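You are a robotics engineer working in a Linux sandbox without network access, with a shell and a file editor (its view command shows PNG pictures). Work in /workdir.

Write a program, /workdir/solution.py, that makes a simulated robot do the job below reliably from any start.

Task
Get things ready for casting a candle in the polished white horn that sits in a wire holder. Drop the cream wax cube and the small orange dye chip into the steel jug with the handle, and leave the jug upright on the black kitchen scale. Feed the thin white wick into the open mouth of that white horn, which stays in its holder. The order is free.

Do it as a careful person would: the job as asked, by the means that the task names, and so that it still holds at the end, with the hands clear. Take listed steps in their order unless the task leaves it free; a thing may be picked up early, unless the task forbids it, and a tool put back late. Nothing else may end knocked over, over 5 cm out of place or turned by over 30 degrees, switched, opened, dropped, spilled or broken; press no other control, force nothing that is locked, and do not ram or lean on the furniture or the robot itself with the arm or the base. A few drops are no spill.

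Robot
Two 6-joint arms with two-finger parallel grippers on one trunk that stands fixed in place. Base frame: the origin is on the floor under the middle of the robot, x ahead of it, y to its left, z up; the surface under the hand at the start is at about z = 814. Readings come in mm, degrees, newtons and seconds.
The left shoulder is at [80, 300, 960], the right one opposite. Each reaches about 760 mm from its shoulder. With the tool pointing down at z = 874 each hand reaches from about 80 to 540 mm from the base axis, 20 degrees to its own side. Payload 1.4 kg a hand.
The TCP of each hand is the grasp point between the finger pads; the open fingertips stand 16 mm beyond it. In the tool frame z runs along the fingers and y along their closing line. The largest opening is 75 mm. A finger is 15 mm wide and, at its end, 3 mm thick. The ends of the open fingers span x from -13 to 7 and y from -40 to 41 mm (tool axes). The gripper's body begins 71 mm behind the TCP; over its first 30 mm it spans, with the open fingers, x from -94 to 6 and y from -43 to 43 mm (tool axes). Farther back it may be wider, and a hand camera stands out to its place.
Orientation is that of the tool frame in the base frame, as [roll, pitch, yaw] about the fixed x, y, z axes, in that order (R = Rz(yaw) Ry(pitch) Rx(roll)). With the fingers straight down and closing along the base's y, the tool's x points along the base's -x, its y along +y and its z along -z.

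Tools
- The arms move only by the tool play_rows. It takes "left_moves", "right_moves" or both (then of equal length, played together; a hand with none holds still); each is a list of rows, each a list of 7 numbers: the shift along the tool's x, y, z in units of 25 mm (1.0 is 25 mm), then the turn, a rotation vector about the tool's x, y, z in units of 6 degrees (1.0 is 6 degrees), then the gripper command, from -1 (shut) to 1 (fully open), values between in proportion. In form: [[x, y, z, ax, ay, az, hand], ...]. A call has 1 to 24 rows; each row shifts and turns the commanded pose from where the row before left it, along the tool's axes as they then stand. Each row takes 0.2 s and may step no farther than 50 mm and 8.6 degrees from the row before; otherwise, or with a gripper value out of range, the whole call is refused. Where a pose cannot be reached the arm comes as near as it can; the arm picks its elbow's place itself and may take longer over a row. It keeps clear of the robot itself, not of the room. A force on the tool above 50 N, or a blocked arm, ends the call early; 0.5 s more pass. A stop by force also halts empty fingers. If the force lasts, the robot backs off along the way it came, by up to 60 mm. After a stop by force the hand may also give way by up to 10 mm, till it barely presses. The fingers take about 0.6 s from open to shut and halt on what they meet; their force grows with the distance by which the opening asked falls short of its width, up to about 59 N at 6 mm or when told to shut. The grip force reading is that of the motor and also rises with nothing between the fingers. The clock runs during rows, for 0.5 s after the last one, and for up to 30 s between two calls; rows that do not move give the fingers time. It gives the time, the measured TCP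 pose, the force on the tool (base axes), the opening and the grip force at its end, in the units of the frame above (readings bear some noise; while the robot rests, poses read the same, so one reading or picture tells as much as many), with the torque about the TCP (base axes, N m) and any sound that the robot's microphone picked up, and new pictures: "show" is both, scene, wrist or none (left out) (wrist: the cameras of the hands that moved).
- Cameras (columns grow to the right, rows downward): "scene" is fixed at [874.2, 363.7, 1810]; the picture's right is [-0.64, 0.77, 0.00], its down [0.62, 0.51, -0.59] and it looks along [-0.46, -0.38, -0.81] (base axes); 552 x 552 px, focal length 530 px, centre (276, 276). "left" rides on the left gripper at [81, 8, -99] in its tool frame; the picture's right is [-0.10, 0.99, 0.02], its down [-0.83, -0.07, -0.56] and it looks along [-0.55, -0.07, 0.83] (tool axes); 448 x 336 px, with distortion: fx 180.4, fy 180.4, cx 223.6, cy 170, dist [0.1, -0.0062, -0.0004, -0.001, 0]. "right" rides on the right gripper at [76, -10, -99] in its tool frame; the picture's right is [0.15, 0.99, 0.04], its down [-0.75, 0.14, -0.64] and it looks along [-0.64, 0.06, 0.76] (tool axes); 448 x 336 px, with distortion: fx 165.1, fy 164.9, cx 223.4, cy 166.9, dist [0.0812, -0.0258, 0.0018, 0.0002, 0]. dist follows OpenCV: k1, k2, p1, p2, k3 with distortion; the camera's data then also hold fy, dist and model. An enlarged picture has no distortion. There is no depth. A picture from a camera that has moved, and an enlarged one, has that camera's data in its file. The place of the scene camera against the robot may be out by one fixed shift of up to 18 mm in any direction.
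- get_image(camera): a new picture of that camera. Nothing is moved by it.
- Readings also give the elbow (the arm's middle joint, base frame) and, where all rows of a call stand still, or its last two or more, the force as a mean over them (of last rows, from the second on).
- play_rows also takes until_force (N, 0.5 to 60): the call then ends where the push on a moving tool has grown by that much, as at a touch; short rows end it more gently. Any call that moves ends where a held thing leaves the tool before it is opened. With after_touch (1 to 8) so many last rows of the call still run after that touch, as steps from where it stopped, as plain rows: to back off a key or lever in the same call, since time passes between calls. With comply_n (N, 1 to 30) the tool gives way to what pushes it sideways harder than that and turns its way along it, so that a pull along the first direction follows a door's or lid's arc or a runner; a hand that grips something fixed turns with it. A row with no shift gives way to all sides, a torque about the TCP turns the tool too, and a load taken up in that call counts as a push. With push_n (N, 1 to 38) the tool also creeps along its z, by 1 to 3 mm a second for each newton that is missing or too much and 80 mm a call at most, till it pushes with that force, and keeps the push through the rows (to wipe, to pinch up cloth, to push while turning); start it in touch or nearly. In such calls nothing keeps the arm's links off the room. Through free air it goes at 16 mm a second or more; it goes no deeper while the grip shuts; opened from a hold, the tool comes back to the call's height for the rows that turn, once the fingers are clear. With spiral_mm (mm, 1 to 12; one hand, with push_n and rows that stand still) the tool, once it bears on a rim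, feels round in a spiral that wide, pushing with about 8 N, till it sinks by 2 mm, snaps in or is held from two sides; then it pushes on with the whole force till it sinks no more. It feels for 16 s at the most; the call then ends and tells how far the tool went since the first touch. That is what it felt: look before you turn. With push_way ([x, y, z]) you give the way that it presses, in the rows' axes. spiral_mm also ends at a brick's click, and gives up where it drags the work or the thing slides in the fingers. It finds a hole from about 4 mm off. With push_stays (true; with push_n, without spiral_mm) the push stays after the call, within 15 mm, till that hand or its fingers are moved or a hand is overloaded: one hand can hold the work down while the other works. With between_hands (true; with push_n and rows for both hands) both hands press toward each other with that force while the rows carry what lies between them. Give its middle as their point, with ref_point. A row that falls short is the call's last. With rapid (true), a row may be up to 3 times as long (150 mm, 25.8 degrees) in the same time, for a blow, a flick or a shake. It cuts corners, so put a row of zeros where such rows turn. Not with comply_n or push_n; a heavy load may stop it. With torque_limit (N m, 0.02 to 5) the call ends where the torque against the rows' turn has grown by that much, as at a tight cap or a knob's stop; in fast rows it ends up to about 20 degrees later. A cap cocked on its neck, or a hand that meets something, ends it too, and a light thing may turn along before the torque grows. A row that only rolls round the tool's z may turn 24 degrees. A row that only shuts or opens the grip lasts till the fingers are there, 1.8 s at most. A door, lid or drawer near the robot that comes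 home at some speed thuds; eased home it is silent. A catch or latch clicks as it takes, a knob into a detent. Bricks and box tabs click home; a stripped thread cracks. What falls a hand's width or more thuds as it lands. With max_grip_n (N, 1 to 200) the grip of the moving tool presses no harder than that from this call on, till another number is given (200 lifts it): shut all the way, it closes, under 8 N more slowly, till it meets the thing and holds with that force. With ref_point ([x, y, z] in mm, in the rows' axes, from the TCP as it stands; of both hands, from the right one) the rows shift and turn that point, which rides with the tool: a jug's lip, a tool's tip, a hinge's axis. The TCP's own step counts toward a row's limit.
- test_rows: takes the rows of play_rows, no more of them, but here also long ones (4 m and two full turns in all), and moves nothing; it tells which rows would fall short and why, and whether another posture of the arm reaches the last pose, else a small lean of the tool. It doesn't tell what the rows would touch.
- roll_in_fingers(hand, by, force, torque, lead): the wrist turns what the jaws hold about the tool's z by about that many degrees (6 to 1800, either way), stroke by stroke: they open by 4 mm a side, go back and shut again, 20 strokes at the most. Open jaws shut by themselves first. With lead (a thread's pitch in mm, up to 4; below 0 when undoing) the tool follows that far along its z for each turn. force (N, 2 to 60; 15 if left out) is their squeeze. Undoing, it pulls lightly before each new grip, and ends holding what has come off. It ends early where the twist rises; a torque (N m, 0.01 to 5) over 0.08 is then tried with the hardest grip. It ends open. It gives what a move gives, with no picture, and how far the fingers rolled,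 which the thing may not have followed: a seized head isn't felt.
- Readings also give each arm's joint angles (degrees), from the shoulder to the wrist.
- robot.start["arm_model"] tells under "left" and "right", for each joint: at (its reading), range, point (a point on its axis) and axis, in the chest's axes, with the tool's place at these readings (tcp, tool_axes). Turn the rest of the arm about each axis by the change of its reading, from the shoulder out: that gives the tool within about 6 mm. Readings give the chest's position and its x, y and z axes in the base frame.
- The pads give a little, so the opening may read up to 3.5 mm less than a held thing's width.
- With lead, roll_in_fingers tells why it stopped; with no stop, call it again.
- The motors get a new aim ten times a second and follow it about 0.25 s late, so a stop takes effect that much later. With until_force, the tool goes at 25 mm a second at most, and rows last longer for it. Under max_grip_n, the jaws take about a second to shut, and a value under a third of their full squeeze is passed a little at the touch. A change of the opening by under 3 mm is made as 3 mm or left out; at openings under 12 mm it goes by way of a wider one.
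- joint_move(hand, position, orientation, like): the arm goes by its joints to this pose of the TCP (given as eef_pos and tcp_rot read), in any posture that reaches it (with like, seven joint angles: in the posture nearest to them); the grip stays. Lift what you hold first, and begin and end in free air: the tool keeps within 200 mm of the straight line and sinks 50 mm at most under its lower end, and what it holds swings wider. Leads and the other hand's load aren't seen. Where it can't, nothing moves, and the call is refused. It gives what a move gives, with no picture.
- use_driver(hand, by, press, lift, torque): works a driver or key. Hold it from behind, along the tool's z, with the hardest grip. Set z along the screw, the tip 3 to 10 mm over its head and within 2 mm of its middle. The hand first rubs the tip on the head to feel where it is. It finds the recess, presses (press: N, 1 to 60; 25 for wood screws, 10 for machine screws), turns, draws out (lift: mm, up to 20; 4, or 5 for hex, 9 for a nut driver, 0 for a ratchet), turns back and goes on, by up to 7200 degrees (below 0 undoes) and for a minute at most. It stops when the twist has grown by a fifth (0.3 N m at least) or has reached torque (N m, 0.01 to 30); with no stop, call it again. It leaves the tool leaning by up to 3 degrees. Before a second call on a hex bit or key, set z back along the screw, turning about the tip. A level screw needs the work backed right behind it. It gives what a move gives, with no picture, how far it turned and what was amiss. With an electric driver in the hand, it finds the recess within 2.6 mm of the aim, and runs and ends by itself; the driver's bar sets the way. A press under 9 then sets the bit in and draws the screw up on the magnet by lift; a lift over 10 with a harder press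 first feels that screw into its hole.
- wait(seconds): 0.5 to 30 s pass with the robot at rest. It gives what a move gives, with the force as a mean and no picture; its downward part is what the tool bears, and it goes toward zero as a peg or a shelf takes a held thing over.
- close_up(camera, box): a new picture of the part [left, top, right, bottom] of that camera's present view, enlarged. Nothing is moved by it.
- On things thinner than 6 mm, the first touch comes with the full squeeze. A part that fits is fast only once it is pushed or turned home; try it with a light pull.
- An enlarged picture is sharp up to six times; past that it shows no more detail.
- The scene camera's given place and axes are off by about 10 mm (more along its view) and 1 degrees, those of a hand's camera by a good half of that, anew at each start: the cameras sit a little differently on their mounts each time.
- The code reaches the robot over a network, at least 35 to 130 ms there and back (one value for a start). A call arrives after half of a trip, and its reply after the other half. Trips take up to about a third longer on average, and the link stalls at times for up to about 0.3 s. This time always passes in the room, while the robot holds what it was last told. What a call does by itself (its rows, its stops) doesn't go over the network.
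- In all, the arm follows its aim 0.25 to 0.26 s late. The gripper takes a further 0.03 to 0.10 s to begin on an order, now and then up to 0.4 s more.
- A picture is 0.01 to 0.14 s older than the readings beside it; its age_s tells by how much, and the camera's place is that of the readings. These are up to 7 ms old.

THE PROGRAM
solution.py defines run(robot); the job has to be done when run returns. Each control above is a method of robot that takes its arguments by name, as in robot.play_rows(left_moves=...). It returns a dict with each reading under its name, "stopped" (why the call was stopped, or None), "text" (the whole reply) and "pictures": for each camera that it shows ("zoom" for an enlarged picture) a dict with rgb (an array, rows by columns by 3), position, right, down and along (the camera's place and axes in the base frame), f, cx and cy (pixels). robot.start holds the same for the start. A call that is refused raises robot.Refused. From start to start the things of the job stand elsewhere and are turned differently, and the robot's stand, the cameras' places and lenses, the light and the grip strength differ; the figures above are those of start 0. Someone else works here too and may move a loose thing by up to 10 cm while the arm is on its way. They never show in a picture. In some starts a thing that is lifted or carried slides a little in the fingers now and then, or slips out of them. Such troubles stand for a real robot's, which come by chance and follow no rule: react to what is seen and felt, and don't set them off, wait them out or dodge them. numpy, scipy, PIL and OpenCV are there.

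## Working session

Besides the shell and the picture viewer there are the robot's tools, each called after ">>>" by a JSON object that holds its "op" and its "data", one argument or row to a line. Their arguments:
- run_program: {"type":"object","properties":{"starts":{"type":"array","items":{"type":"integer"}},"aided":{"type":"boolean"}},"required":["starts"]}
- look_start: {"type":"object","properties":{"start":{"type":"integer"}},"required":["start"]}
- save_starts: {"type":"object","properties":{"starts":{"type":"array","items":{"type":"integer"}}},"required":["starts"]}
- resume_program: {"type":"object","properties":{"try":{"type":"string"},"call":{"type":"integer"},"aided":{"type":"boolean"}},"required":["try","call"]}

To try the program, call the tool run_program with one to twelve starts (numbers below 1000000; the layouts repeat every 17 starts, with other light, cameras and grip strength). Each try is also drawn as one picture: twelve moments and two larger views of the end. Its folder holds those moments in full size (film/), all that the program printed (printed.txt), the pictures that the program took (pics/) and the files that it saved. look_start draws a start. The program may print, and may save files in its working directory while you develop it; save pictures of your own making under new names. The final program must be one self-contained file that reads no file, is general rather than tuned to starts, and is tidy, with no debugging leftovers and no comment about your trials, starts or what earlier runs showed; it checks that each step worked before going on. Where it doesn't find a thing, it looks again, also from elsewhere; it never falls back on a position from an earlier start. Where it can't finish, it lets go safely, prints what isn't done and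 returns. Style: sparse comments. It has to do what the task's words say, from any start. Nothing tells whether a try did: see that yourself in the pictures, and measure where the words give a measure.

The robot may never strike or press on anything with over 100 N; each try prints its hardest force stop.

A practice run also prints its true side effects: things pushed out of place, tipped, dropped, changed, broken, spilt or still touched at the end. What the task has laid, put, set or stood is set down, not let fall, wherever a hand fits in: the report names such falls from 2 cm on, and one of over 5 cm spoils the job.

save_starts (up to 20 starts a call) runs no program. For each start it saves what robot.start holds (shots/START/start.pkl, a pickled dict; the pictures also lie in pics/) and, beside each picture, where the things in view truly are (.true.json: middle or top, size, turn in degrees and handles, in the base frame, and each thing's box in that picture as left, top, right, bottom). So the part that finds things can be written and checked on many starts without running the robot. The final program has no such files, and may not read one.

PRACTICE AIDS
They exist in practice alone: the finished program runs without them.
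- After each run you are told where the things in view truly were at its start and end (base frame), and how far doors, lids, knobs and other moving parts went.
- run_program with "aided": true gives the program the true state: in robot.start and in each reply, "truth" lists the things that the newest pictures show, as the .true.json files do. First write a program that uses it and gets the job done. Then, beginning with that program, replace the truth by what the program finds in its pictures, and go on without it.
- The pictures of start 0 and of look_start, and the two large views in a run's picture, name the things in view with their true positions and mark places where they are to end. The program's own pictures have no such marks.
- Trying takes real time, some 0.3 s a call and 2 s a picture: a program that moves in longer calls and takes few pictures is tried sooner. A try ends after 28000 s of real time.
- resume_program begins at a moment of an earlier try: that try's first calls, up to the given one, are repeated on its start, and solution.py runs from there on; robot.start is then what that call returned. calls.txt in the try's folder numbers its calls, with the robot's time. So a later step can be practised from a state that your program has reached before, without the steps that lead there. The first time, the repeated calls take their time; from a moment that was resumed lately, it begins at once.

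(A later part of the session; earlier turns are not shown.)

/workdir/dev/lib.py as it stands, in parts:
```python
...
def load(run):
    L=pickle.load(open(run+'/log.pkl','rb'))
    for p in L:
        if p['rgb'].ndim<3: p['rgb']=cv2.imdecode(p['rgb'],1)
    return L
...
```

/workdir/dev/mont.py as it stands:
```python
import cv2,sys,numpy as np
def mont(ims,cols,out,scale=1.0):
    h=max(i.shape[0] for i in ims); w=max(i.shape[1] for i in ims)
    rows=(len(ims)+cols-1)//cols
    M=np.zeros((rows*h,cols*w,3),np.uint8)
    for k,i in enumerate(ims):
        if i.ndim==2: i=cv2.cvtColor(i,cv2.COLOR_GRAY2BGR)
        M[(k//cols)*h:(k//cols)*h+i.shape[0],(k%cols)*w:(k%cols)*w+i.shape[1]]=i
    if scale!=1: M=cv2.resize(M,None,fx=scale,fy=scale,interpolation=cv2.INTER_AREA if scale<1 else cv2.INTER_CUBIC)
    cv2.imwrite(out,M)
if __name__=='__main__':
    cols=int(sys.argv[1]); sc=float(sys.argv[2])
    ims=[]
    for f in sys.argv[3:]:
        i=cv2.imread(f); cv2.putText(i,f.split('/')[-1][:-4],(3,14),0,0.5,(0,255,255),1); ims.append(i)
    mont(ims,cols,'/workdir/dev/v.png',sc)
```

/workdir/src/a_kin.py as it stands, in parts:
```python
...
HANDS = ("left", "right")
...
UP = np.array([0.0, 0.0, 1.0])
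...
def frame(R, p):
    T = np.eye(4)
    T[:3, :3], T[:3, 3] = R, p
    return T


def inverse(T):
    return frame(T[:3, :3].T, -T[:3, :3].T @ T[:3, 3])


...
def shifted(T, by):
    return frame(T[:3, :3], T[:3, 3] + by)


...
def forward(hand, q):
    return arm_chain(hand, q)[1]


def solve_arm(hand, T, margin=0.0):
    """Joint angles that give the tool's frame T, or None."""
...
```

View /workdir/dev/v.png

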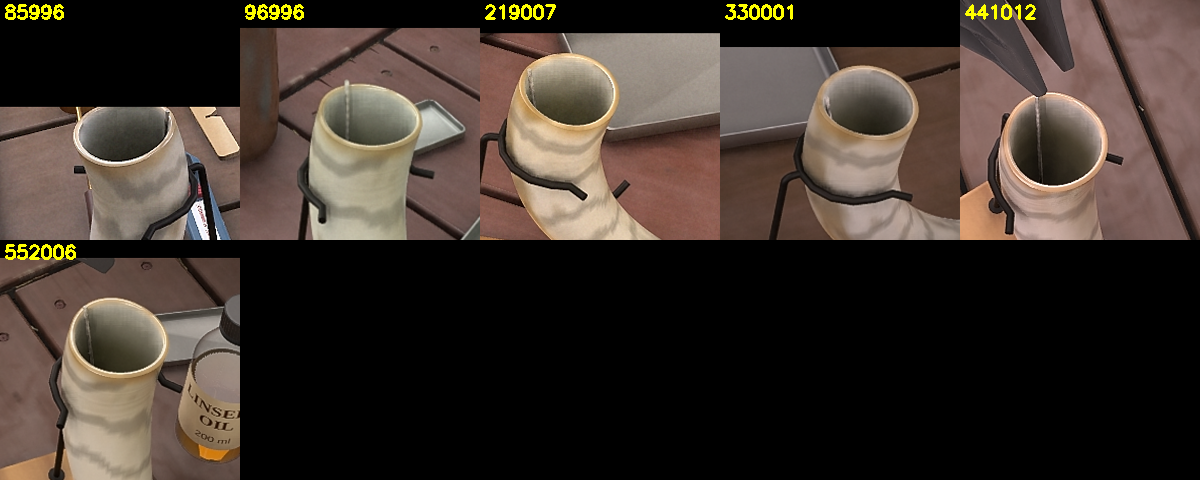

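```bash
cd /workdir && cat src/f_rig.py && cat dev/endcheck.py && ls runs | tail -40
```

```text
# ---------------------------------------------------------------- moving and looking

FRICTION = np.array([0.17, 0.58, 0.42, 0.42, 0.3, 0.3])
SAG = np.array([0, 0.0021, 0.0037, 0.014, 0.014, 0])


def sag(hand, q):
    """Degrees by which the soft joints give way to a jug."""
    axes, pivots, T = joint_axes(hand, q)
    return (axes * np.cross(T[:3, 3] - pivots, -UP)).sum(1) * SAG


def stretch(hand, path):
    """How far the tool has gone at each point of a path, turns counted as length."""
    changes = np.diff([forward(hand, q) for q in path], axis=0)
    steps = [max(norm(change[:3, 3]), 250 * np.linalg.norm(change[:3, :3])) for change in changes]
    return np.r_[0, np.cumsum(np.array(steps) + 1e-6)]


def between(path, marks, at):
    return np.array([np.interp(at, marks, column) for column in np.transpose(path)]).T


def evenly(hand, path, step):
    path = between(path, np.arange(len(path)), np.linspace(0, len(path) - 1, 3 * len(path) - 2))
    marks = stretch(hand, path)
    return between(path, marks, np.linspace(0, marks[-1], int(marks[-1] / step) + 2))


def rows_between(a, b, grip):
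    step = to_twist(inverse(a) @ b)
    if norm(step[:3]) > 48 or norm(step[3:]) > 8.3:
        half = a @ from_twist(step / 2)
        return rows_between(a, half, grip) + rows_between(half, b, grip)
    return [[*map(float, step / [25, 25, 25, 6, 6, 6]), grip]]


class Arm:
    """Where an arm is meant to be, and the lead that its command needs against friction and load."""

    def __init__(self, hand, q):
        self.hand, self.grip, self.weight, self.trail = hand, 1.0, 0.0, []
        self.rest_at(q)

    def rest_at(self, q):
        self.goal, self.command = q, forward(self.hand, q)
        self.push, self.trim = np.zeros(6), np.zeros(6)

    def rows_to(self, q, weight):
        self.push = np.clip(self.push + 3 * (q - self.goal), -FRICTION, FRICTION)
        self.trim *= np.exp(-abs(q - self.goal).max() / (150 if weight else 12))
        if weight < self.weight:
            self.trim *= weight / self.weight
        aim = np.clip(q + self.push + self.trim - weight * sag(self.hand, q), JOINT_LOW - 1, JOINT_HIGH + 1)
        self.trail.append(self.goal)
        before, self.command, self.goal, self.weight = self.command, forward(self.hand, aim), q, weight
        return rows_between(before, self.command, self.grip)


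class Rig:
    def __init__(self, robot):
        self.robot, self.now, self.cal = robot, robot.start, Calibration(robot.start)
        self.arms = {hand: Arm(hand, joints_of(self.now, hand)) for hand in HANDS}
        self.finders = {camera: View(picture, camera, self.now) for camera, picture in self.now["pictures"].items()}

    def joints(self, hand):
        return joints_of(self.now, hand)

    def tool(self, hand):
        return self.cal.tool(hand, self.joints(hand))

    def goal(self, hand):
        return self.cal.tool(hand, self.arms[hand].goal)

    def opening(self, hand):
        return self.now[hand + "_opening"]

    def play(self, rows, **options):
        count = max(map(len, rows.values()))
        rows = {h: r + [[0.0] * 6 + r[-1][6:]] * (count - len(r)) for h, r in rows.items()}
        for first in range(0, count, 24):
            self.now = self.robot.play_rows(**{h + "_moves": r[first:first + 24] for h, r in rows.items()}, **options)
            if self.now["stopped"]:
                for hand in rows:
                    self.arms[hand].rest_at(self.joints(hand))
                    self.arms[hand].weight = 0.0
                raise Trouble(self.now["stopped"])

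    def follow(self, paths, speed=32.0, weight=None):
        """Moves the arms through joint paths, easing in and out; speed is in mm a row."""
        paths = {h: evenly(h, [self.arms[h].goal, *path], speed / 4) for h, path in paths.items()}
        steps = max(len(path) for path in paths.values()) / 4
        calls = int(steps / 20) + 1
        count = int(np.ceil(steps / calls))
        pace = np.r_[0.3, 0.7, np.ones(count - 2), 0.7, 0.3] if count > 2 else np.ones(count + 1)
        first = {hand: self.arms[hand].weight for hand in paths}
        for call in range(calls):
            at, rows = (call + np.cumsum(pace) / pace.sum()) / calls, {}
            for hand, path in paths.items():
                weights = first[hand] + at * (0 if weight is None else weight - first[hand])
                points = between(path, np.linspace(0, 1, len(path)), at)
                rows[hand] = [row for q, w in zip(points, weights) for row in self.arms[hand].rows_to(q, w)]
            self.play(rows)
            for hand in paths:
                if norm(self.tool(hand)[:3, 3] - self.goal(hand)[:3, 3]) > 35:
                    self.arms[hand].goal = self.joints(hand)
                    raise Trouble("something holds the arm back")

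    def line(self, hand, T, speed=14.0, weight=None):
        start = self.goal(hand)
        way = to_twist(inverse(start) @ T)
        path = [self.cal.joints(hand, start @ from_twist(way * t), -1.0) for t in np.linspace(0.2, 1, 5)]
        if path[-1] is None:
            raise Trouble("a pose is out of reach")
        self.follow({hand: [q for q in path if q is not None]}, speed, weight)

    def settle(self, hand, point=(0, 0, 8), within=2.0, tries=3):
        """Trims the command till a point of the tool is where it is meant to be; returns the miss."""
        arm = self.arms[hand]
        for attempt in range(tries + 1):
            miss = apply(self.goal(hand), point) - apply(self.tool(hand), point)
            if norm(miss) < within or attempt == tries:
                return miss
            axes, pivots, T = joint_axes(hand, self.joints(hand))
            J = np.vstack([np.radians(np.cross(axes, apply(T, point) - pivots)).T, 2 * axes.T])
            step = np.linalg.solve(J.T @ J + 0.5 * np.eye(6), J[:3].T @ miss)
            arm.trim += 0.8 * step
            arm.push = np.clip(arm.push + 2 * step, -FRICTION, FRICTION)
            self.play({hand: arm.rows_to(arm.goal, arm.weight) + arm.rows_to(arm.goal, arm.weight)})

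    def set_opening(self, hand, mm):
        self.arms[hand].grip = float(np.clip(2 * mm / WIDEST - 1, -1, 1))

    def jaws(self, hand, mm, **options):
        self.set_opening(hand, mm)
        self.play({hand: [[0.0] * 6 + [self.arms[hand].grip]] * 2}, **options)
        return self.opening(hand)

    def picture(self, camera, box=None):
        reply = self.robot.close_up(camera=camera, box=box) if box else self.robot.get_image(camera=camera)
        view = View(reply["pictures"]["zoom" if box else camera], camera, self.now, bool(box))
        self.cal.add(view)
        return view

    def viewfinder(self, camera, **moved):
        """What a camera would have in sight now, or with an arm moved to other joint angles."""
        view = self.finders[camera]
        view.joints, view.opening = {h: self.joints(h) for h in HANDS}, {h: self.opening(h) for h in HANDS}
        for hand, q in moved.items():
            view.joints[hand], view.opening[hand] = q, WIDEST
        if camera == "scene":
            view.T = view.given @ from_twist(self.cal.x[1:7])
        else:
            view.T = self.cal.tool(camera, view.joints[camera]) @ self.cal.camera_on_tool(camera)
        self.cal.hide_robot(view)
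        return view

    def zoom(self, camera, point, radius):
        """An enlarged picture of a ball in the room."""
        view = self.viewfinder(camera)
        dist = self.robot.start["pictures"][camera].get("dist")
        k1, k2 = (0, 0) if dist is None else dist[:2]
        xy = (view.project(point) - view.c) / view.f
        r = min(xy @ xy, 2.5)
        share = np.clip(2 * radius * np.sqrt(1 + r / 2) / view.pixel_mm(point) / view.size[1], 1 / 6, 1.0)
        half = share * view.size / 2
        middle = np.clip(view.c + view.f * xy * (1 + k1 * r + k2 * r * r), half, view.size - half)
        return self.picture(camera, [int(round(edge)) for edge in (*(middle - half), *(middle + half))])
# crops of the horn's mouth and the scale's display from a clean run's own scene zooms
exec(open('/workdir/dev/lib.py').read())
import json
def truth(n):
    for s in glob.glob('/workdir/shots/*'):
        if int(os.path.basename(s))%17==n%17:
            T={}
            for f in glob.glob(s+'/pics/*.true.json'):
                j=json.load(open(f)); j=j['things'] if isinstance(j,dict) else j
                for t in j:
                    if t['name'] in ('polished horn',) and abs(t['centre'][1])>300: continue
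                    T.setdefault(t['name'],t)
            if 'polished horn' in T and T['polished horn']['size'][2]>140: return T
def cam(f):
    j=json.load(open(f)); R=np.array([j['right'],j['down'],j['along']]); e=np.array(j['position'])
    def pr(P):
        l=R@(P-e); return l[:2]/l[2]*j['f']+[j['cx'],j['cy']], l[2]/j['f']
    return e,pr
ims=[]
for run in runs(sys.argv[1:]):
    n=int(run.split('start')[-1]); T=truth(n)
    if not T: print(n,'no truth'); continue
    m,_=true_mouth(T)
    best=[]
    for f in sorted(glob.glob(run+'/pics/*zoom.json')):
        e,pr=cam(f)
        if e[2]<1500: continue
        uv,mm=pr(m); foot,_=pr(m-228*UP)
        if 0.6<_<0.8 and norm(foot-276)<90: best.append((f,uv,mm,norm(foot-276)))
    if not best: print(n,'none'); continue
    f,uv,mm,_=min(best,key=lambda b:b[3]); im=cv2.imread(f[:-4]+'png'); s=240/(130/mm)
    c=cv2.warpAffine(im,np.array([[s,0,120-s*uv[0]],[0,s,120-s*uv[1]]]),(240,240),flags=cv2.INTER_CUBIC)
    cv2.putText(c,str(n),(4,18),0,.6,(0,255,255),2); ims.append(c)
mont(ims,5,'/workdir/dev/v.png')
021_start83
021_start84
021_start88
022_start204
022_start205
022_start206
022_start207
022_start208
022_start209
022_start210
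022_start211
022_start212
023_start213
023_start214
023_start215
023_start216
023_start217
023_start218
023_start219
023_start220
024_start12345
024_start20404
024_start31115
024_start42013
024_start5100
024_start53319
024_start64608
024_start7005
024_start9114
025_start107996
025_start219007
025_start330001
025_start441012
025_start552006
025_start74996
025_start85996
025_start96996
026_start441012
026_start9114
026_start96996
```

```bash
cd /workdir && ls runs/025_start96996 runs/025_start96996/pics | head -30; cat runs/025_start96996/printed.txt; wc -l runs/025_start96996/calls.txt; cut -c1-220 runs/025_start96996/calls.txt | sed -n 130,230p
```

```text
runs/025_start96996:
calls.txt
film
film.png
pics
printed.txt
solution.py

runs/025_start96996/pics:
000_left.json
000_left.png
000_right.json
000_right.png
000_scene.json
000_scene.png
004_left.json
004_left.png
005_zoom.json
005_zoom.png
006_zoom.json
006_zoom.png
007_right.json
007_right.png
008_zoom.json
008_zoom.png
009_zoom.json
009_zoom.png
010_zoom.json
010_zoom.png
012_left.json
Looking again: a pose is out of reach
Done.
216 runs/025_start96996/calls.txt
130 156.1 s play_rows
131 156.2 s get_image
132 156.2 s close_up
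133 156.3 s close_up
134 156.3 s get_image
135 156.4 s close_up
136 156.5 s close_up
137 156.5 s close_up
138 159.2 s play_rows
139 159.3 s get_image
140 159.4 s close_up
141 159.4 s close_up
142 159.5 s get_image
143 159.6 s close_up
144 159.6 s close_up
145 159.7 s close_up
146 163.3 s play_rows
147 163.3 s get_image
148 163.4 s get_image
149 163.5 s close_up
150 167.1 s play_rows
151 167.1 s get_image
152 167.2 s get_image
153 167.2 s close_up
154 167.3 s get_image
155 179.3 s play_rows
156 184.1 s play_rows
157 184.2 s close_up
158 184.3 s close_up
159 184.3 s close_up
160 185.8 s play_rows
161 188.0 s play_rows
162 188.9 s play_rows
163 189.0 s close_up
164 189.1 s close_up
165 189.1 s close_up
166 190.7 s play_rows
167 191.7 s play_rows
168 192.7 s play_rows
169 193.6 s play_rows
170 196.2 s play_rows
171 198.8 s play_rows
172 202.7 s play_rows
173 202.8 s close_up
174 202.8 s close_up
175 202.9 s close_up
176 204.2 s play_rows
177 206.0 s play_rows
178 207.2 s play_rows
179 209.2 s play_rows
180 209.2 s close_up
181 209.3 s close_up
182 212.6 s play_rows
183 215.8 s play_rows
184 217.1 s play_rows
185 217.2 s close_up
186 217.2 s close_up
187 217.3 s close_up
188 221.1 s play_rows
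189 221.1 s close_up
190 221.2 s close_up
191 221.3 s close_up
192 222.9 s play_rows
193 224.5 s play_rows
194 224.5 s close_up
195 224.6 s close_up
196 224.7 s close_up
197 226.8 s play_rows
198 228.1 s play_rows
199 229.4 s play_rows
200 231.1 s play_rows
201 234.3 s play_rows
202 237.4 s play_rows
203 237.5 s close_up
204 237.6 s close_up
205 237.7 s close_up
206 239.0 s play_rows
207 240.8 s play_rows
208 242.7 s play_rows
209 243.9 s play_rows
210 246.1 s play_rows
211 249.1 s play_rows
212 250.4 s play_rows
213 250.5 s close_up
214 250.6 s close_up
215 250.6 s close_up
216 252.9 s play_rows
```

```bash
cd /workdir && cat src/a_kin.py && grep -n "def joints" -A22 src/c_calib.py
```

```text
from collections import Counter
from contextlib import contextmanager
from functools import reduce
from types import SimpleNamespace as Thing
from weakref import WeakKeyDictionary

import cv2
import numpy as np
from scipy import ndimage
from scipy.spatial.transform import Rotation

HANDS = ("left", "right")
SIDE = {"left": 1.0, "right": -1.0}
OTHER = {"left": "right", "right": "left"}
UP = np.array([0.0, 0.0, 1.0])
WORK_LOW, WORK_HIGH = (220.0, -680.0), (920.0, 680.0)


class Trouble(Exception):
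    """A step did not work."""


# ---------------------------------------------------------------- geometry

def turn(axis, degrees):
    c, s = np.cos(np.radians(degrees)), np.sin(np.radians(degrees))
    i, j = (axis + 1) % 3, (axis + 2) % 3
    R = np.eye(3)
    R[i, i], R[i, j], R[j, i], R[j, j] = c, -s, s, c
    return R


def frame(R, p):
    T = np.eye(4)
    T[:3, :3], T[:3, 3] = R, p
    return T


def inverse(T):
    return frame(T[:3, :3].T, -T[:3, :3].T @ T[:3, 3])


def apply(T, points):
    return np.asarray(points, float) @ T[:3, :3].T + T[:3, 3]


def from_twist(v):
    """Frame from a shift (mm) and a rotation vector (degrees)."""
    return frame(cv2.Rodrigues(np.radians(np.asarray(v[3:], float)))[0], v[:3])


def to_twist(T):
    return np.r_[T[:3, 3], Rotation.from_matrix(T[:3, :3]).as_rotvec(degrees=True)]


def shifted(T, by):
    return frame(T[:3, :3], T[:3, 3] + by)


def norm(v):
    return np.linalg.norm(v, axis=-1)


def unit(v):
    return v / np.maximum(norm(v), 1e-9)[..., None]


def wrap(degrees, period=360.0):
    return (degrees + period / 2) % period - period / 2


def heading(v):
    return float(np.degrees(np.arctan2(v[1], v[0])))


def level(degrees):
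    a = np.radians(degrees)
    return np.stack([np.cos(a), np.sin(a), np.zeros_like(a)], -1)


def box_distance(points, centre, yaw, size):
    beyond = abs((points - centre) @ turn(2, yaw)) - size / 2
    return norm(np.maximum(beyond, 0)) + np.minimum(beyond.max(-1), 0)


def rod_distance(points, corners):
    start, way = corners[:-1], np.diff(corners, axis=0)
    d = points[..., None, :] - start
    return norm(d - np.clip((d * way).sum(-1) / (way * way).sum(-1), 0, 1)[..., None] * way).min(-1)


def tool_axes(yaw, tilt, lean=0.0):
    """Fingers down, swung up by tilt toward the heading yaw; lean tips the closing line."""
    return turn(2, yaw) @ turn(0, lean) @ turn(1, 180.0 - tilt)


# ---------------------------------------------------------------- the arms

UPPER_ARM, FOREARM, FOREARM_BEND, WRIST = 264.0, 252.3, 13.76, 74.0
WRIST_TO_TCP = np.array([44.0, 0.0, 166.3])
JOINT_LOW = np.array([-140.0, -85.0, 16.0, -86.0, -85.0, -116.0])
JOINT_HIGH = np.array([140.0, 115.0, 172.0, 86.0, 85.0, 116.0])


def arm_root(hand):
    return np.array([60.0, 300.0 * SIDE[hand], 960.0])


def arm_chain(hand, q):
    """Shoulder, elbow and both wrist points, and the tool's frame."""
    R = turn(2, q[0])
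    shoulder = arm_root(hand) + 20.0 * R[:, 0]
    elbow = shoulder + UPPER_ARM * (R @ turn(1, q[1]))[:, 2]
    wrist = elbow + FOREARM * (R @ turn(1, q[1] + q[2] - FOREARM_BEND))[:, 2]
    R = R @ turn(1, q[1] + q[2] + q[3])
    knuckle = wrist + WRIST * R[:, 2]
    R = R @ turn(0, q[4]) @ turn(2, q[5])
    return np.array([shoulder, elbow, wrist, knuckle]), frame(R, knuckle + R @ WRIST_TO_TCP)


def forward(hand, q):
    return arm_chain(hand, q)[1]


def solve_arm(hand, T, margin=0.0):
    """Joint angles that give the tool's frame T, or None."""
    knuckle = T[:3, 3] - T[:3, :3] @ WRIST_TO_TCP - arm_root(hand)
    swing = heading(knuckle)
    M = turn(2, -swing) @ T[:3, :3]
    pitch = np.degrees(np.arctan2(M[0, 2], M[2, 2])) % 360.0
    side = np.degrees(np.arcsin(np.clip(-M[1, 2], -1, 1)))
    roll = np.degrees(np.arctan2(M[1, 0], M[1, 1]))
    out = np.hypot(*knuckle[:2]) - 20.0 - WRIST * np.sin(np.radians(pitch))
    up = knuckle[2] - WRIST * np.cos(np.radians(pitch))
    c = (out ** 2 + up ** 2 - UPPER_ARM ** 2 - FOREARM ** 2) / (2 * UPPER_ARM * FOREARM)
    if abs(c) > 1:
        return None
    bend = np.arccos(c)
    lift = np.degrees(np.arctan2(out, up) - np.arctan2(FOREARM * np.sin(bend), UPPER_ARM + FOREARM * c))
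    elbow = np.degrees(bend) + FOREARM_BEND
    q = np.array([swing, lift, elbow, pitch - lift - elbow, side, roll])
    return q if np.all(q >= JOINT_LOW + margin) and np.all(q <= JOINT_HIGH - margin) else None
147:    def joints(self, hand, T, margin=0.0):
148-        """The joint readings at which the tool truly is at T, or None."""
149-        q = solve_arm(hand, shifted(T, -self.root_shift(hand)), -20.0)
150-        if q is None:
151-            return None
152-        q = q - self.offsets(hand, q)
153-        return q if np.all(q >= JOINT_LOW + margin) and np.all(q <= JOINT_HIGH - margin) else None
154-
155-    def camera_on_tool(self, hand):
156-        b = self.BLOCK[hand]
157-        return from_twist(self.x[b:b + 6]) @ self.mount[hand]
158-
159-    def add(self, view):
160-        if view.camera in HANDS:
161-            q = solve_arm(view.camera, view.given @ inverse(self.given_mount[view.camera]), -20.0)
162-            view.joints[view.camera] = view.joints[view.camera] if q is None else q
163-        last = next((s for s in self.stances[::-1] if s.camera == view.camera), None)
164-        if last is None or (last.q is not None and abs(last.q - view.joints[view.camera]).max() > 0.5):
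165-            last = Stance(view, len(self.x))
166-            self.stances.append(last)
167-            self.x, self.spread = np.r_[self.x, np.zeros(6)], np.r_[self.spread, 0.14, 0.07, 0.08, 0.1, 0.2, 0.15]
168-        last.views[view] = inverse(last.given) @ view.given
169-        view.stance = last
```

```bash
cd /workdir && cat dev/lib.py | head -40; cat > dev/t39.py <<'E'
exec(open('/workdir/dev/lib.py').read())
import json
run=sys.argv[1]; lo,hi=int(sys.argv[2]),int(sys.argv[3])
def T_of(f):
    j=json.load(open(f)); return frame(np.array([j['right'],j['down'],j['along']]).T,np.array(j['position']))
n=int(run.split('start')[-1])
st=pickle.load(open(f'/workdir/shots/{n}/start.pkl','rb'))
mount={}
for h in HANDS:
    T=frame(Rotation.from_euler('xyz',st[h+'_tcp_rot'],degrees=True).as_matrix(),np.array(st[h+'_eef_pos']))
    mount[h]=inverse(T)@T_of(f'{run}/pics/000_{h}.json')
calls={int(l.split()[0]):l.strip() for l in open(run+'/calls.txt')}
for k in range(lo,hi):
    s=calls.get(k,'')
    for f in glob.glob(f'{run}/pics/{k:03d}_*.json'):
        C=T_of(f)
        if C[2,3]>1500: s+=' scene'; continue
        for h in HANDS:
            T=C@inverse(mount[h]); q=solve_arm(h,T,-5)
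            if q is not None: s+=f' | {h} {np.round(T[:3,3])} {np.round(q,1)}'
    print(s)
E
ls shots | tr '\n' ' '
```

```text
import os
os.environ['OPENBLAS_NUM_THREADS']='1'
import glob,pickle,sys,time,itertools
for _f in sorted(glob.glob('/workdir/src/*.py')): exec(compile(open(_f).read(),_f,'exec'))
sys.path.insert(0,'/workdir/dev')
from mont import mont
import copyreg; copyreg.pickle(WeakKeyDictionary,lambda w:(WeakKeyDictionary,(),None,None,iter(list(w.items()))))
cv2.setNumThreads(1)
np.set_printoptions(precision=1,suppress=True,linewidth=220)
def runs(pats): return [r for p in pats for r in sorted(glob.glob('/workdir/runs/'+p),key=lambda s:(s.split('_start')[0],int(s.split('start')[-1])))]
def load(run):
    L=pickle.load(open(run+'/log.pkl','rb'))
    for p in L:
        if p['rgb'].ndim<3: p['rgb']=cv2.imdecode(p['rgb'],1)
    return L
def mkview(p):
    v=View(p,p['cam'],p['now'],bool(p['box'])); v.tag=p['tag']; v.truth=p.get('truth'); return v
def bgr(v): return v.rgb[...,::-1].copy()
def dots(im,uv,c=(0,255,0),r=1):
    for u in np.reshape(uv,(-1,2)): cv2.circle(im,tuple(np.clip(u*8,-9e4,9e4).round().astype(int)),int(r*8),c,-1,cv2.LINE_AA,3)
def upright(v,im): return cv2.resize(im,(336,336),interpolation=cv2.INTER_AREA) if v.camera=='scene' else im[::-1,::-1].copy()
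def true_jug(T):
    J=T['big wax jug']; c=np.array(J['centre'])-level(J['yaw'])*(J['size'][0]-J['size'][1])/2; c[2]=J['foot_top_z'][1]
    return c,J['yaw'],J['size'][2]
def true_mouth(T):
    H=T['polished horn']; m=np.array(H['centre'])+level(H['yaw'])*(-H['size'][0]/2+H['size'][1]/2); m[2]=H['foot_top_z'][1]
    return m,H['yaw']
def later(cal,L,rx,reg=True):
    import re; out=[]
    for p in L[25:]:
        if re.fullmatch(rx,p['tag']):
            v=mkview(p); cal.add(v); out.append(v)
            if reg and v.camera!='scene' and v.stance.sheet is None: cal.register(v)
    return out
def survey_of(run):
    """cal + survey views for both kinds of log"""
    if not os.path.exists(run+'/cal.pkl'):
        L=load(run); st=dict(L[0]['now'],pictures={p['cam']:p for p in L[:3]}); cal=Calibration(st)
        n=next(i for i,p in enumerate(L) if i>3 and p['cam']=='scene' and bool(p['box'])==(os.path.basename(run)<'014'))+1
        V=[mkview(p) for p in L[3:n]]
0 1 10 100 101 102 103 104 105 106 107 108 109 11 110 111 112 113 114 115 116 117 118 119 12 120 121 122 123 124 125 126 127 128 129 13 130 131 132 133 134 135 136 137 138 139 14 15 16 17 18 19 2 3 4 5 6 7 8 9 
```

>>> {"op": "save_starts", "data": {
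  "starts": [96996,441012]
}}

```text
shots/96996: start.pkl, pics/000_scene.true.json, pics/000_right.true.json, pics/000_left.true.json
shots/441012: start.pkl, pics/000_scene.true.json, pics/000_right.true.json, pics/000_left.true.json
```

```bash
cd /workdir && python dev/t39.py runs/025_start96996 60 132; echo; cat runs/025_start441012/printed.txt; python dev/t39.py runs/025_start441012 150 300 | grep -v get_image | cut -c1-150 | head -130
```

```text
60 71.7 s close_up
61 71.8 s close_up
62 75.6 s play_rows
63 79.6 s play_rows
64 79.7 s close_up
65 79.7 s close_up
66 79.8 s close_up
67 81.5 s play_rows
68 83.4 s play_rows
69 84.4 s play_rows scene
70 84.4 s close_up | right [ 357. -353. 1204.] [-15.2  -0.9  55.5  85.7 -13.3 -15. ]
71 84.5 s close_up
72 84.6 s close_up
73 86.6 s play_rows
74 87.5 s play_rows scene
75 90.1 s play_rows | left [472.  33. 927.] [-33.7  50.5  43.3  75.6 -13.8 -52.5] | right [470.  44. 928.] [39.  62.4 21.5 76.7  4.  28.5]
76 92.7 s play_rows | right [ 354. -352. 1098.] [-13.7   3.3  73.3  86.5 -16.4 -41.3]
77 96.8 s play_rows
78 96.9 s close_up
79 97.0 s close_up
80 97.0 s close_up scene
81 98.4 s play_rows | left [469.  36. 867.] [-33.7  49.6  58.4  63.2 -15.  -57.7] | right [466.  47. 868.] [39.1 55.7 48.1 56.5  1.8 24. ]
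82 100.1 s play_rows | right [ 354. -352. 1098.] [-13.7   3.3  73.3  86.5 -16.4 -41.3]
83 101.1 s play_rows
84 103.1 s play_rows
85 103.2 s close_up
86 103.2 s close_up
87 103.3 s close_up
88 107.8 s play_rows
89 109.9 s play_rows
90 110.0 s close_up scene
91 110.0 s close_up | left [382. 202. 992.] [-18.    2.  100.4  54.1  -2.2  -0.1]
92 110.1 s close_up | right [ 354. -352. 1098.] [-13.7   3.3  73.3  86.5 -16.4 -41.3]
93 113.2 s play_rows
94 113.3 s close_up
95 113.3 s close_up
96 113.4 s close_up
97 115.3 s play_rows
98 116.9 s play_rows scene
99 117.0 s close_up | left [381. 203. 993.] [-17.8   1.8 100.3  54.5  -2.    0.2]
100 117.0 s close_up | right [ 354. -352. 1098.] [-13.7   3.3  73.3  86.5 -16.4 -41.3]
101 117.1 s close_up
102 119.2 s play_rows
103 120.1 s play_rows
104 121.1 s play_rows scene
105 122.4 s play_rows | left [ 356.  350. 1097.] [12.9  2.9 73.9 85.6 15.8 40.4]
106 123.7 s play_rows | right [ 354. -352. 1098.] [-13.7   3.3  73.3  86.5 -16.4 -41.3]
107 125.8 s play_rows
108 129.0 s play_rows scene
109 132.2 s play_rows | left [408. 235. 997.] [ -7.4  -5.4 110.6  40.3  14.7  32.3]
110 133.4 s play_rows | right [ 354. -352. 1098.] [-13.7   3.3  73.3  86.5 -16.4 -41.3]
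111 133.5 s close_up
112 133.6 s close_up
113 133.6 s close_up
114 134.9 s play_rows scene
115 135.9 s play_rows | left [407. 235. 967.] [ -7.7  -4.8 116.8  33.5  14.   31.1]
116 136.8 s play_rows | right [ 354. -352. 1098.] [-13.7   3.3  73.3  86.5 -16.4 -41.3]
117 138.7 s play_rows
118 140.7 s play_rows
119 142.7 s play_rows
120 147.3 s play_rows
121 149.5 s play_rows
122 153.0 s play_rows
123 153.1 s get_image
124 153.2 s close_up
125 153.3 s close_up
126 153.3 s get_image
127 153.4 s close_up
128 153.5 s close_up scene
129 153.5 s close_up | left [ 470. -113.  975.] [-47.   53.4  33.   56.5  -4.6   5.5] | right [ 479. -108.  978.] [32.7 26.6 75.9 60.6 37.  88.1]
130 156.1 s play_rows | right [ 354. -352. 1098.] [-13.7   3.3  73.3  86.5 -16.4 -41.3]
131 156.2 s get_image

Looking again: the jug has slid in the fingers
Looking again: a pose is out of reach
Done.
150 170.9 s play_rows | left [ 236.  -19. 1061.] [-67.3  17.3  66.   86.1 -26.9 -66.9] | right [ 238.  -21. 1067.] [65.   5.4 79.8 80.1 28.2 66.5]
151 171.0 s close_up | right [ 385. -323. 1162.] [ -8.8   5.5  57.5  86.  -15.  -22.5]
152 171.1 s close_up | right [ 385. -323. 1162.] [ -8.8   5.5  57.5  86.  -15.  -22.5]
153 171.2 s close_up | right [ 385. -323. 1162.] [ -8.8   5.5  57.5  86.  -15.  -22.5]
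154 172.9 s play_rows scene
155 176.5 s play_rows
156 178.5 s play_rows
157 180.3 s play_rows | left [ 337.  134. 1045.] [-39.3   9.6  79.5  86.4 -30.5 -79.9] | right [ 339.  134. 1051.] [58.6 44.1 29.5 74.1  9.8 21.5]
158 185.1 s play_rows | right [ 338. -133. 1044.] [39.4  9.7 79.6 85.9 30.4 80. ]
159 185.1 s close_up scene
160 185.2 s close_up
161 185.3 s close_up | left [ 384.  322. 1127.] [ 6.4  6.3 64.  84.5 10.4 22.1]
162 186.5 s play_rows | right [ 385. -322. 1126.] [ -6.6   6.5  63.9  84.4 -10.7 -22. ]
163 188.3 s play_rows scene
164 189.3 s play_rows scene
165 191.1 s play_rows
166 193.4 s play_rows
167 194.4 s play_rows
168 195.6 s play_rows scene
169 197.4 s play_rows | left [ 355.  352. 1120.] [11.4  2.6 68.9 85.7  6.6 15.2]
170 197.4 s close_up | right [ 506. -102.  953.] [ 23.6  12.4 114.4  -4.3  -1.1  -0. ]
171 197.5 s close_up
172 201.0 s play_rows
173 204.8 s play_rows scene
174 206.6 s play_rows | left [ 355.  352. 1120.] [11.4  2.6 68.9 85.7  6.6 15.2]
175 206.7 s close_up | right [521. -93. 897.] [ 23.9  21.7 116.3 -15.5  -1.    0.2]
176 206.8 s close_up
177 206.8 s close_up
178 209.9 s play_rows
179 212.5 s play_rows
180 212.5 s close_up
181 212.6 s close_up
182 212.7 s close_up
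183 214.6 s play_rows scene
184 216.2 s play_rows | left [ 353.  351. 1205.] [15.  -1.8 56.2 85.7 13.2 15.3]
185 216.3 s close_up | right [ 639.  -83. 1146.] [20.4 35.5 46.6 27.8 -0.5  0.6]
186 216.3 s close_up
187 216.4 s close_up
188 218.5 s play_rows
189 219.7 s play_rows
190 220.9 s play_rows
191 223.1 s play_rows
192 224.1 s play_rows
193 227.2 s play_rows
194 230.4 s play_rows
195 232.2 s play_rows scene
196 232.2 s close_up | left [ 353.  351. 1205.] [15.  -1.8 56.1 85.7 13.2 15.3]
197 232.3 s close_up
198 233.6 s play_rows
199 234.7 s play_rows
200 236.5 s play_rows
201 238.4 s play_rows scene
202 239.6 s play_rows | left [ 353.  351. 1097.] [13.5  3.  73.9 86.3 16.3 41. ]
203 242.6 s play_rows | right [ 356. -351. 1065.] [-14.6   3.9  80.4  85.4 -21.5 -62.6]
204 245.6 s play_rows
205 246.9 s play_rows
206 248.7 s play_rows scene
207 251.7 s play_rows | left [470. 209. 982.] [-10.2   4.1 107.9  25.4  10.2  16.6]
209 251.8 s close_up
210 251.9 s close_up
212 252.0 s close_up scene
213 252.1 s close_up | left [471. 207. 954.] [-10.5   5.5 113.   18.6  10.2  16.4]
214 252.2 s close_up | right [ 357. -352. 1163.] [-21.7  -2.3  67.9  84.7 -31.6 -43.1]
215 254.4 s play_rows
217 254.5 s close_up
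218 254.6 s close_up
220 254.7 s close_up
221 254.8 s close_up
222 254.8 s close_up
223 257.1 s play_rows
225 257.2 s close_up | left [ 458. -175.  959.] [-50.8  57.3  32.6  46.9  -2.2   3.7] | right [ 456. -176.  965.] [29.3 21.2 87.6 60.2 44.9 86.2]
226 257.2 s close_up
228 257.4 s close_up
229 257.5 s close_up
230 257.6 s close_up
231 261.2 s play_rows
234 261.4 s close_up
235 265.0 s play_rows
238 265.2 s close_up | left [ 323.  375. 1081.] [23.9 -3.5 84.8 86.  26.1 62.8]
240 279.3 s play_rows | right [ 268.  -60. 1105.] [51.1  6.2 68.7 84.5 10.9 27.1]
241 280.5 s play_rows | right [ 268.  -60. 1105.] [51.1  6.2 68.7 84.5 10.9 27.1]
242 280.6 s close_up | right [ 269.  -60. 1105.] [51.1  6.2 68.7 84.5 10.9 27.1]
243 280.7 s close_up scene
244 280.8 s close_up
245 284.8 s play_rows | left [ 307.  237. 1091.] [-14.1  -4.7  82.6  84.8   0.8   2.5]
246 284.9 s close_up | left [ 307.  237. 1091.] [-14.1  -4.7  82.6  84.8   0.9   2.6]
247 285.0 s close_up | left [ 307.  237. 1091.] [-14.1  -4.7  82.6  84.8   0.9   2.6]
248 285.0 s close_up | right [ 308. -238. 1091.] [14.  -4.4 82.3 84.9 -0.7 -2.9]
249 286.8 s play_rows | right [ 308. -238. 1091.] [14.  -4.4 82.3 84.9 -0.8 -2.9]
250 288.3 s play_rows | right [ 308. -238. 1091.] [14.  -4.4 82.3 84.9 -0.8 -2.9]
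251 289.3 s play_rows scene
252 289.4 s close_up
253 289.4 s close_up
254 289.5 s close_up | left [ 268.   60. 1105.] [-51.2   6.2  68.6  84.6 -10.8 -27.4]
255 291.6 s play_rows | left [ 268.   60. 1105.] [-51.2   6.2  68.6  84.6 -10.8 -27.4]
256 292.8 s play_rows | left [ 268.   60. 1105.] [-51.2   6.2  68.6  84.6 -10.8 -27.4]
257 293.9 s play_rows | right [ 325. -376. 1079.] [-24.   -2.7  84.4  86.1 -26.2 -63.1]
258 297.1 s play_rows | right [ 325. -376. 1079.] [-24.   -2.7  84.4  86.1 -26.2 -63.1]
259 298.1 s play_rows | right [ 325. -376. 1079.] [-24.   -2.7  84.4  86.1 -26.2 -63.1]
260 303.1 s play_rows scene
261 303.1 s close_up
262 303.2 s close_up | left [ 317.  211. 1105.] [-23.3  -3.4  78.5  86.  -16.1 -38.8]
263 303.3 s close_up | right [ 323. -208. 1103.] [23.2 -2.7 78.3 85.  15.9 38.3]
264 304.6 s play_rows scene
265 305.6 s play_rows
266 307.4 s play_rows | left [ 321.  374. 1063.] [19.2 -1.2 85.8 85.9 18.1 59.3]
267 309.3 s play_rows | right [ 327. -376. 1063.] [-19.1  -0.8  85.3  85.  -18.1 -59.3]
268 311.3 s play_rows scene
269 313.5 s play_rows scene
270 316.3 s play_rows
271 318.1 s play_rows
272 318.2 s close_up
273 318.3 s close_up scene
274 318.3 s close_up | left [ 355.  352. 1163.] [21.6 -2.7 68.2 84.7 31.2 43.5]
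275 320.2 s play_rows | right [ 356. -352. 1064.] [-14.6   3.5  81.   84.7 -21.4 -62.4]
276 322.4 s play_rows
 scene
 | left [ 355.  352. 1163.] [21.6 -2.7 68.2 84.7 31.2 43.5]
 | right [459. -45. 988.] [ 29.   44.1  41.3  78.9 -18.4 -33.4]



 scene
 | left [ 355.  352. 1163.] [21.6 -2.7 68.2 84.7 31.2 43.5]
 | right [454. -51. 958.] [ 28.7  39.7  56.1  69.2 -18.2 -32.7]
```

```bash
cd /workdir && cat > /tmp/a.py <<'E'
exec(open('/workdir/dev/lib.py').read())
for q in ([-47,53.4,33,56.5,-4.6,5.5],[-50.8,57.3,32.6,46.9,-2.2,3.7]):
    T=forward('left',np.array(q,float))
    for dz in (-35,-25,0,10,15,20,25): print(dz, solve_arm('left',shifted(T,dz*UP),-1))
E
python /tmp/a.py
```

```text
-35 [-47.   49.9  47.6  45.4  -4.6   5.5]
-25 [-47.   50.5  44.3  48.2  -4.6   5.5]
0 [-47.   53.4  33.   56.5  -4.6   5.5]
10 [-47.   56.2  25.3  61.4  -4.6   5.5]
15 [-47.   59.7  17.2  66.1  -4.6   5.5]
20 None
25 None
-35 [-50.8  54.6  45.7  36.5  -2.2   3.7]
-25 [-50.8  55.   42.7  39.1  -2.2   3.7]
0 [-50.8  57.3  32.6  46.9  -2.2   3.7]
10 [-50.8  59.6  25.9  51.4  -2.2   3.7]
15 [-50.8  61.9  20.1  54.8  -2.2   3.7]
20 None
25 None
```

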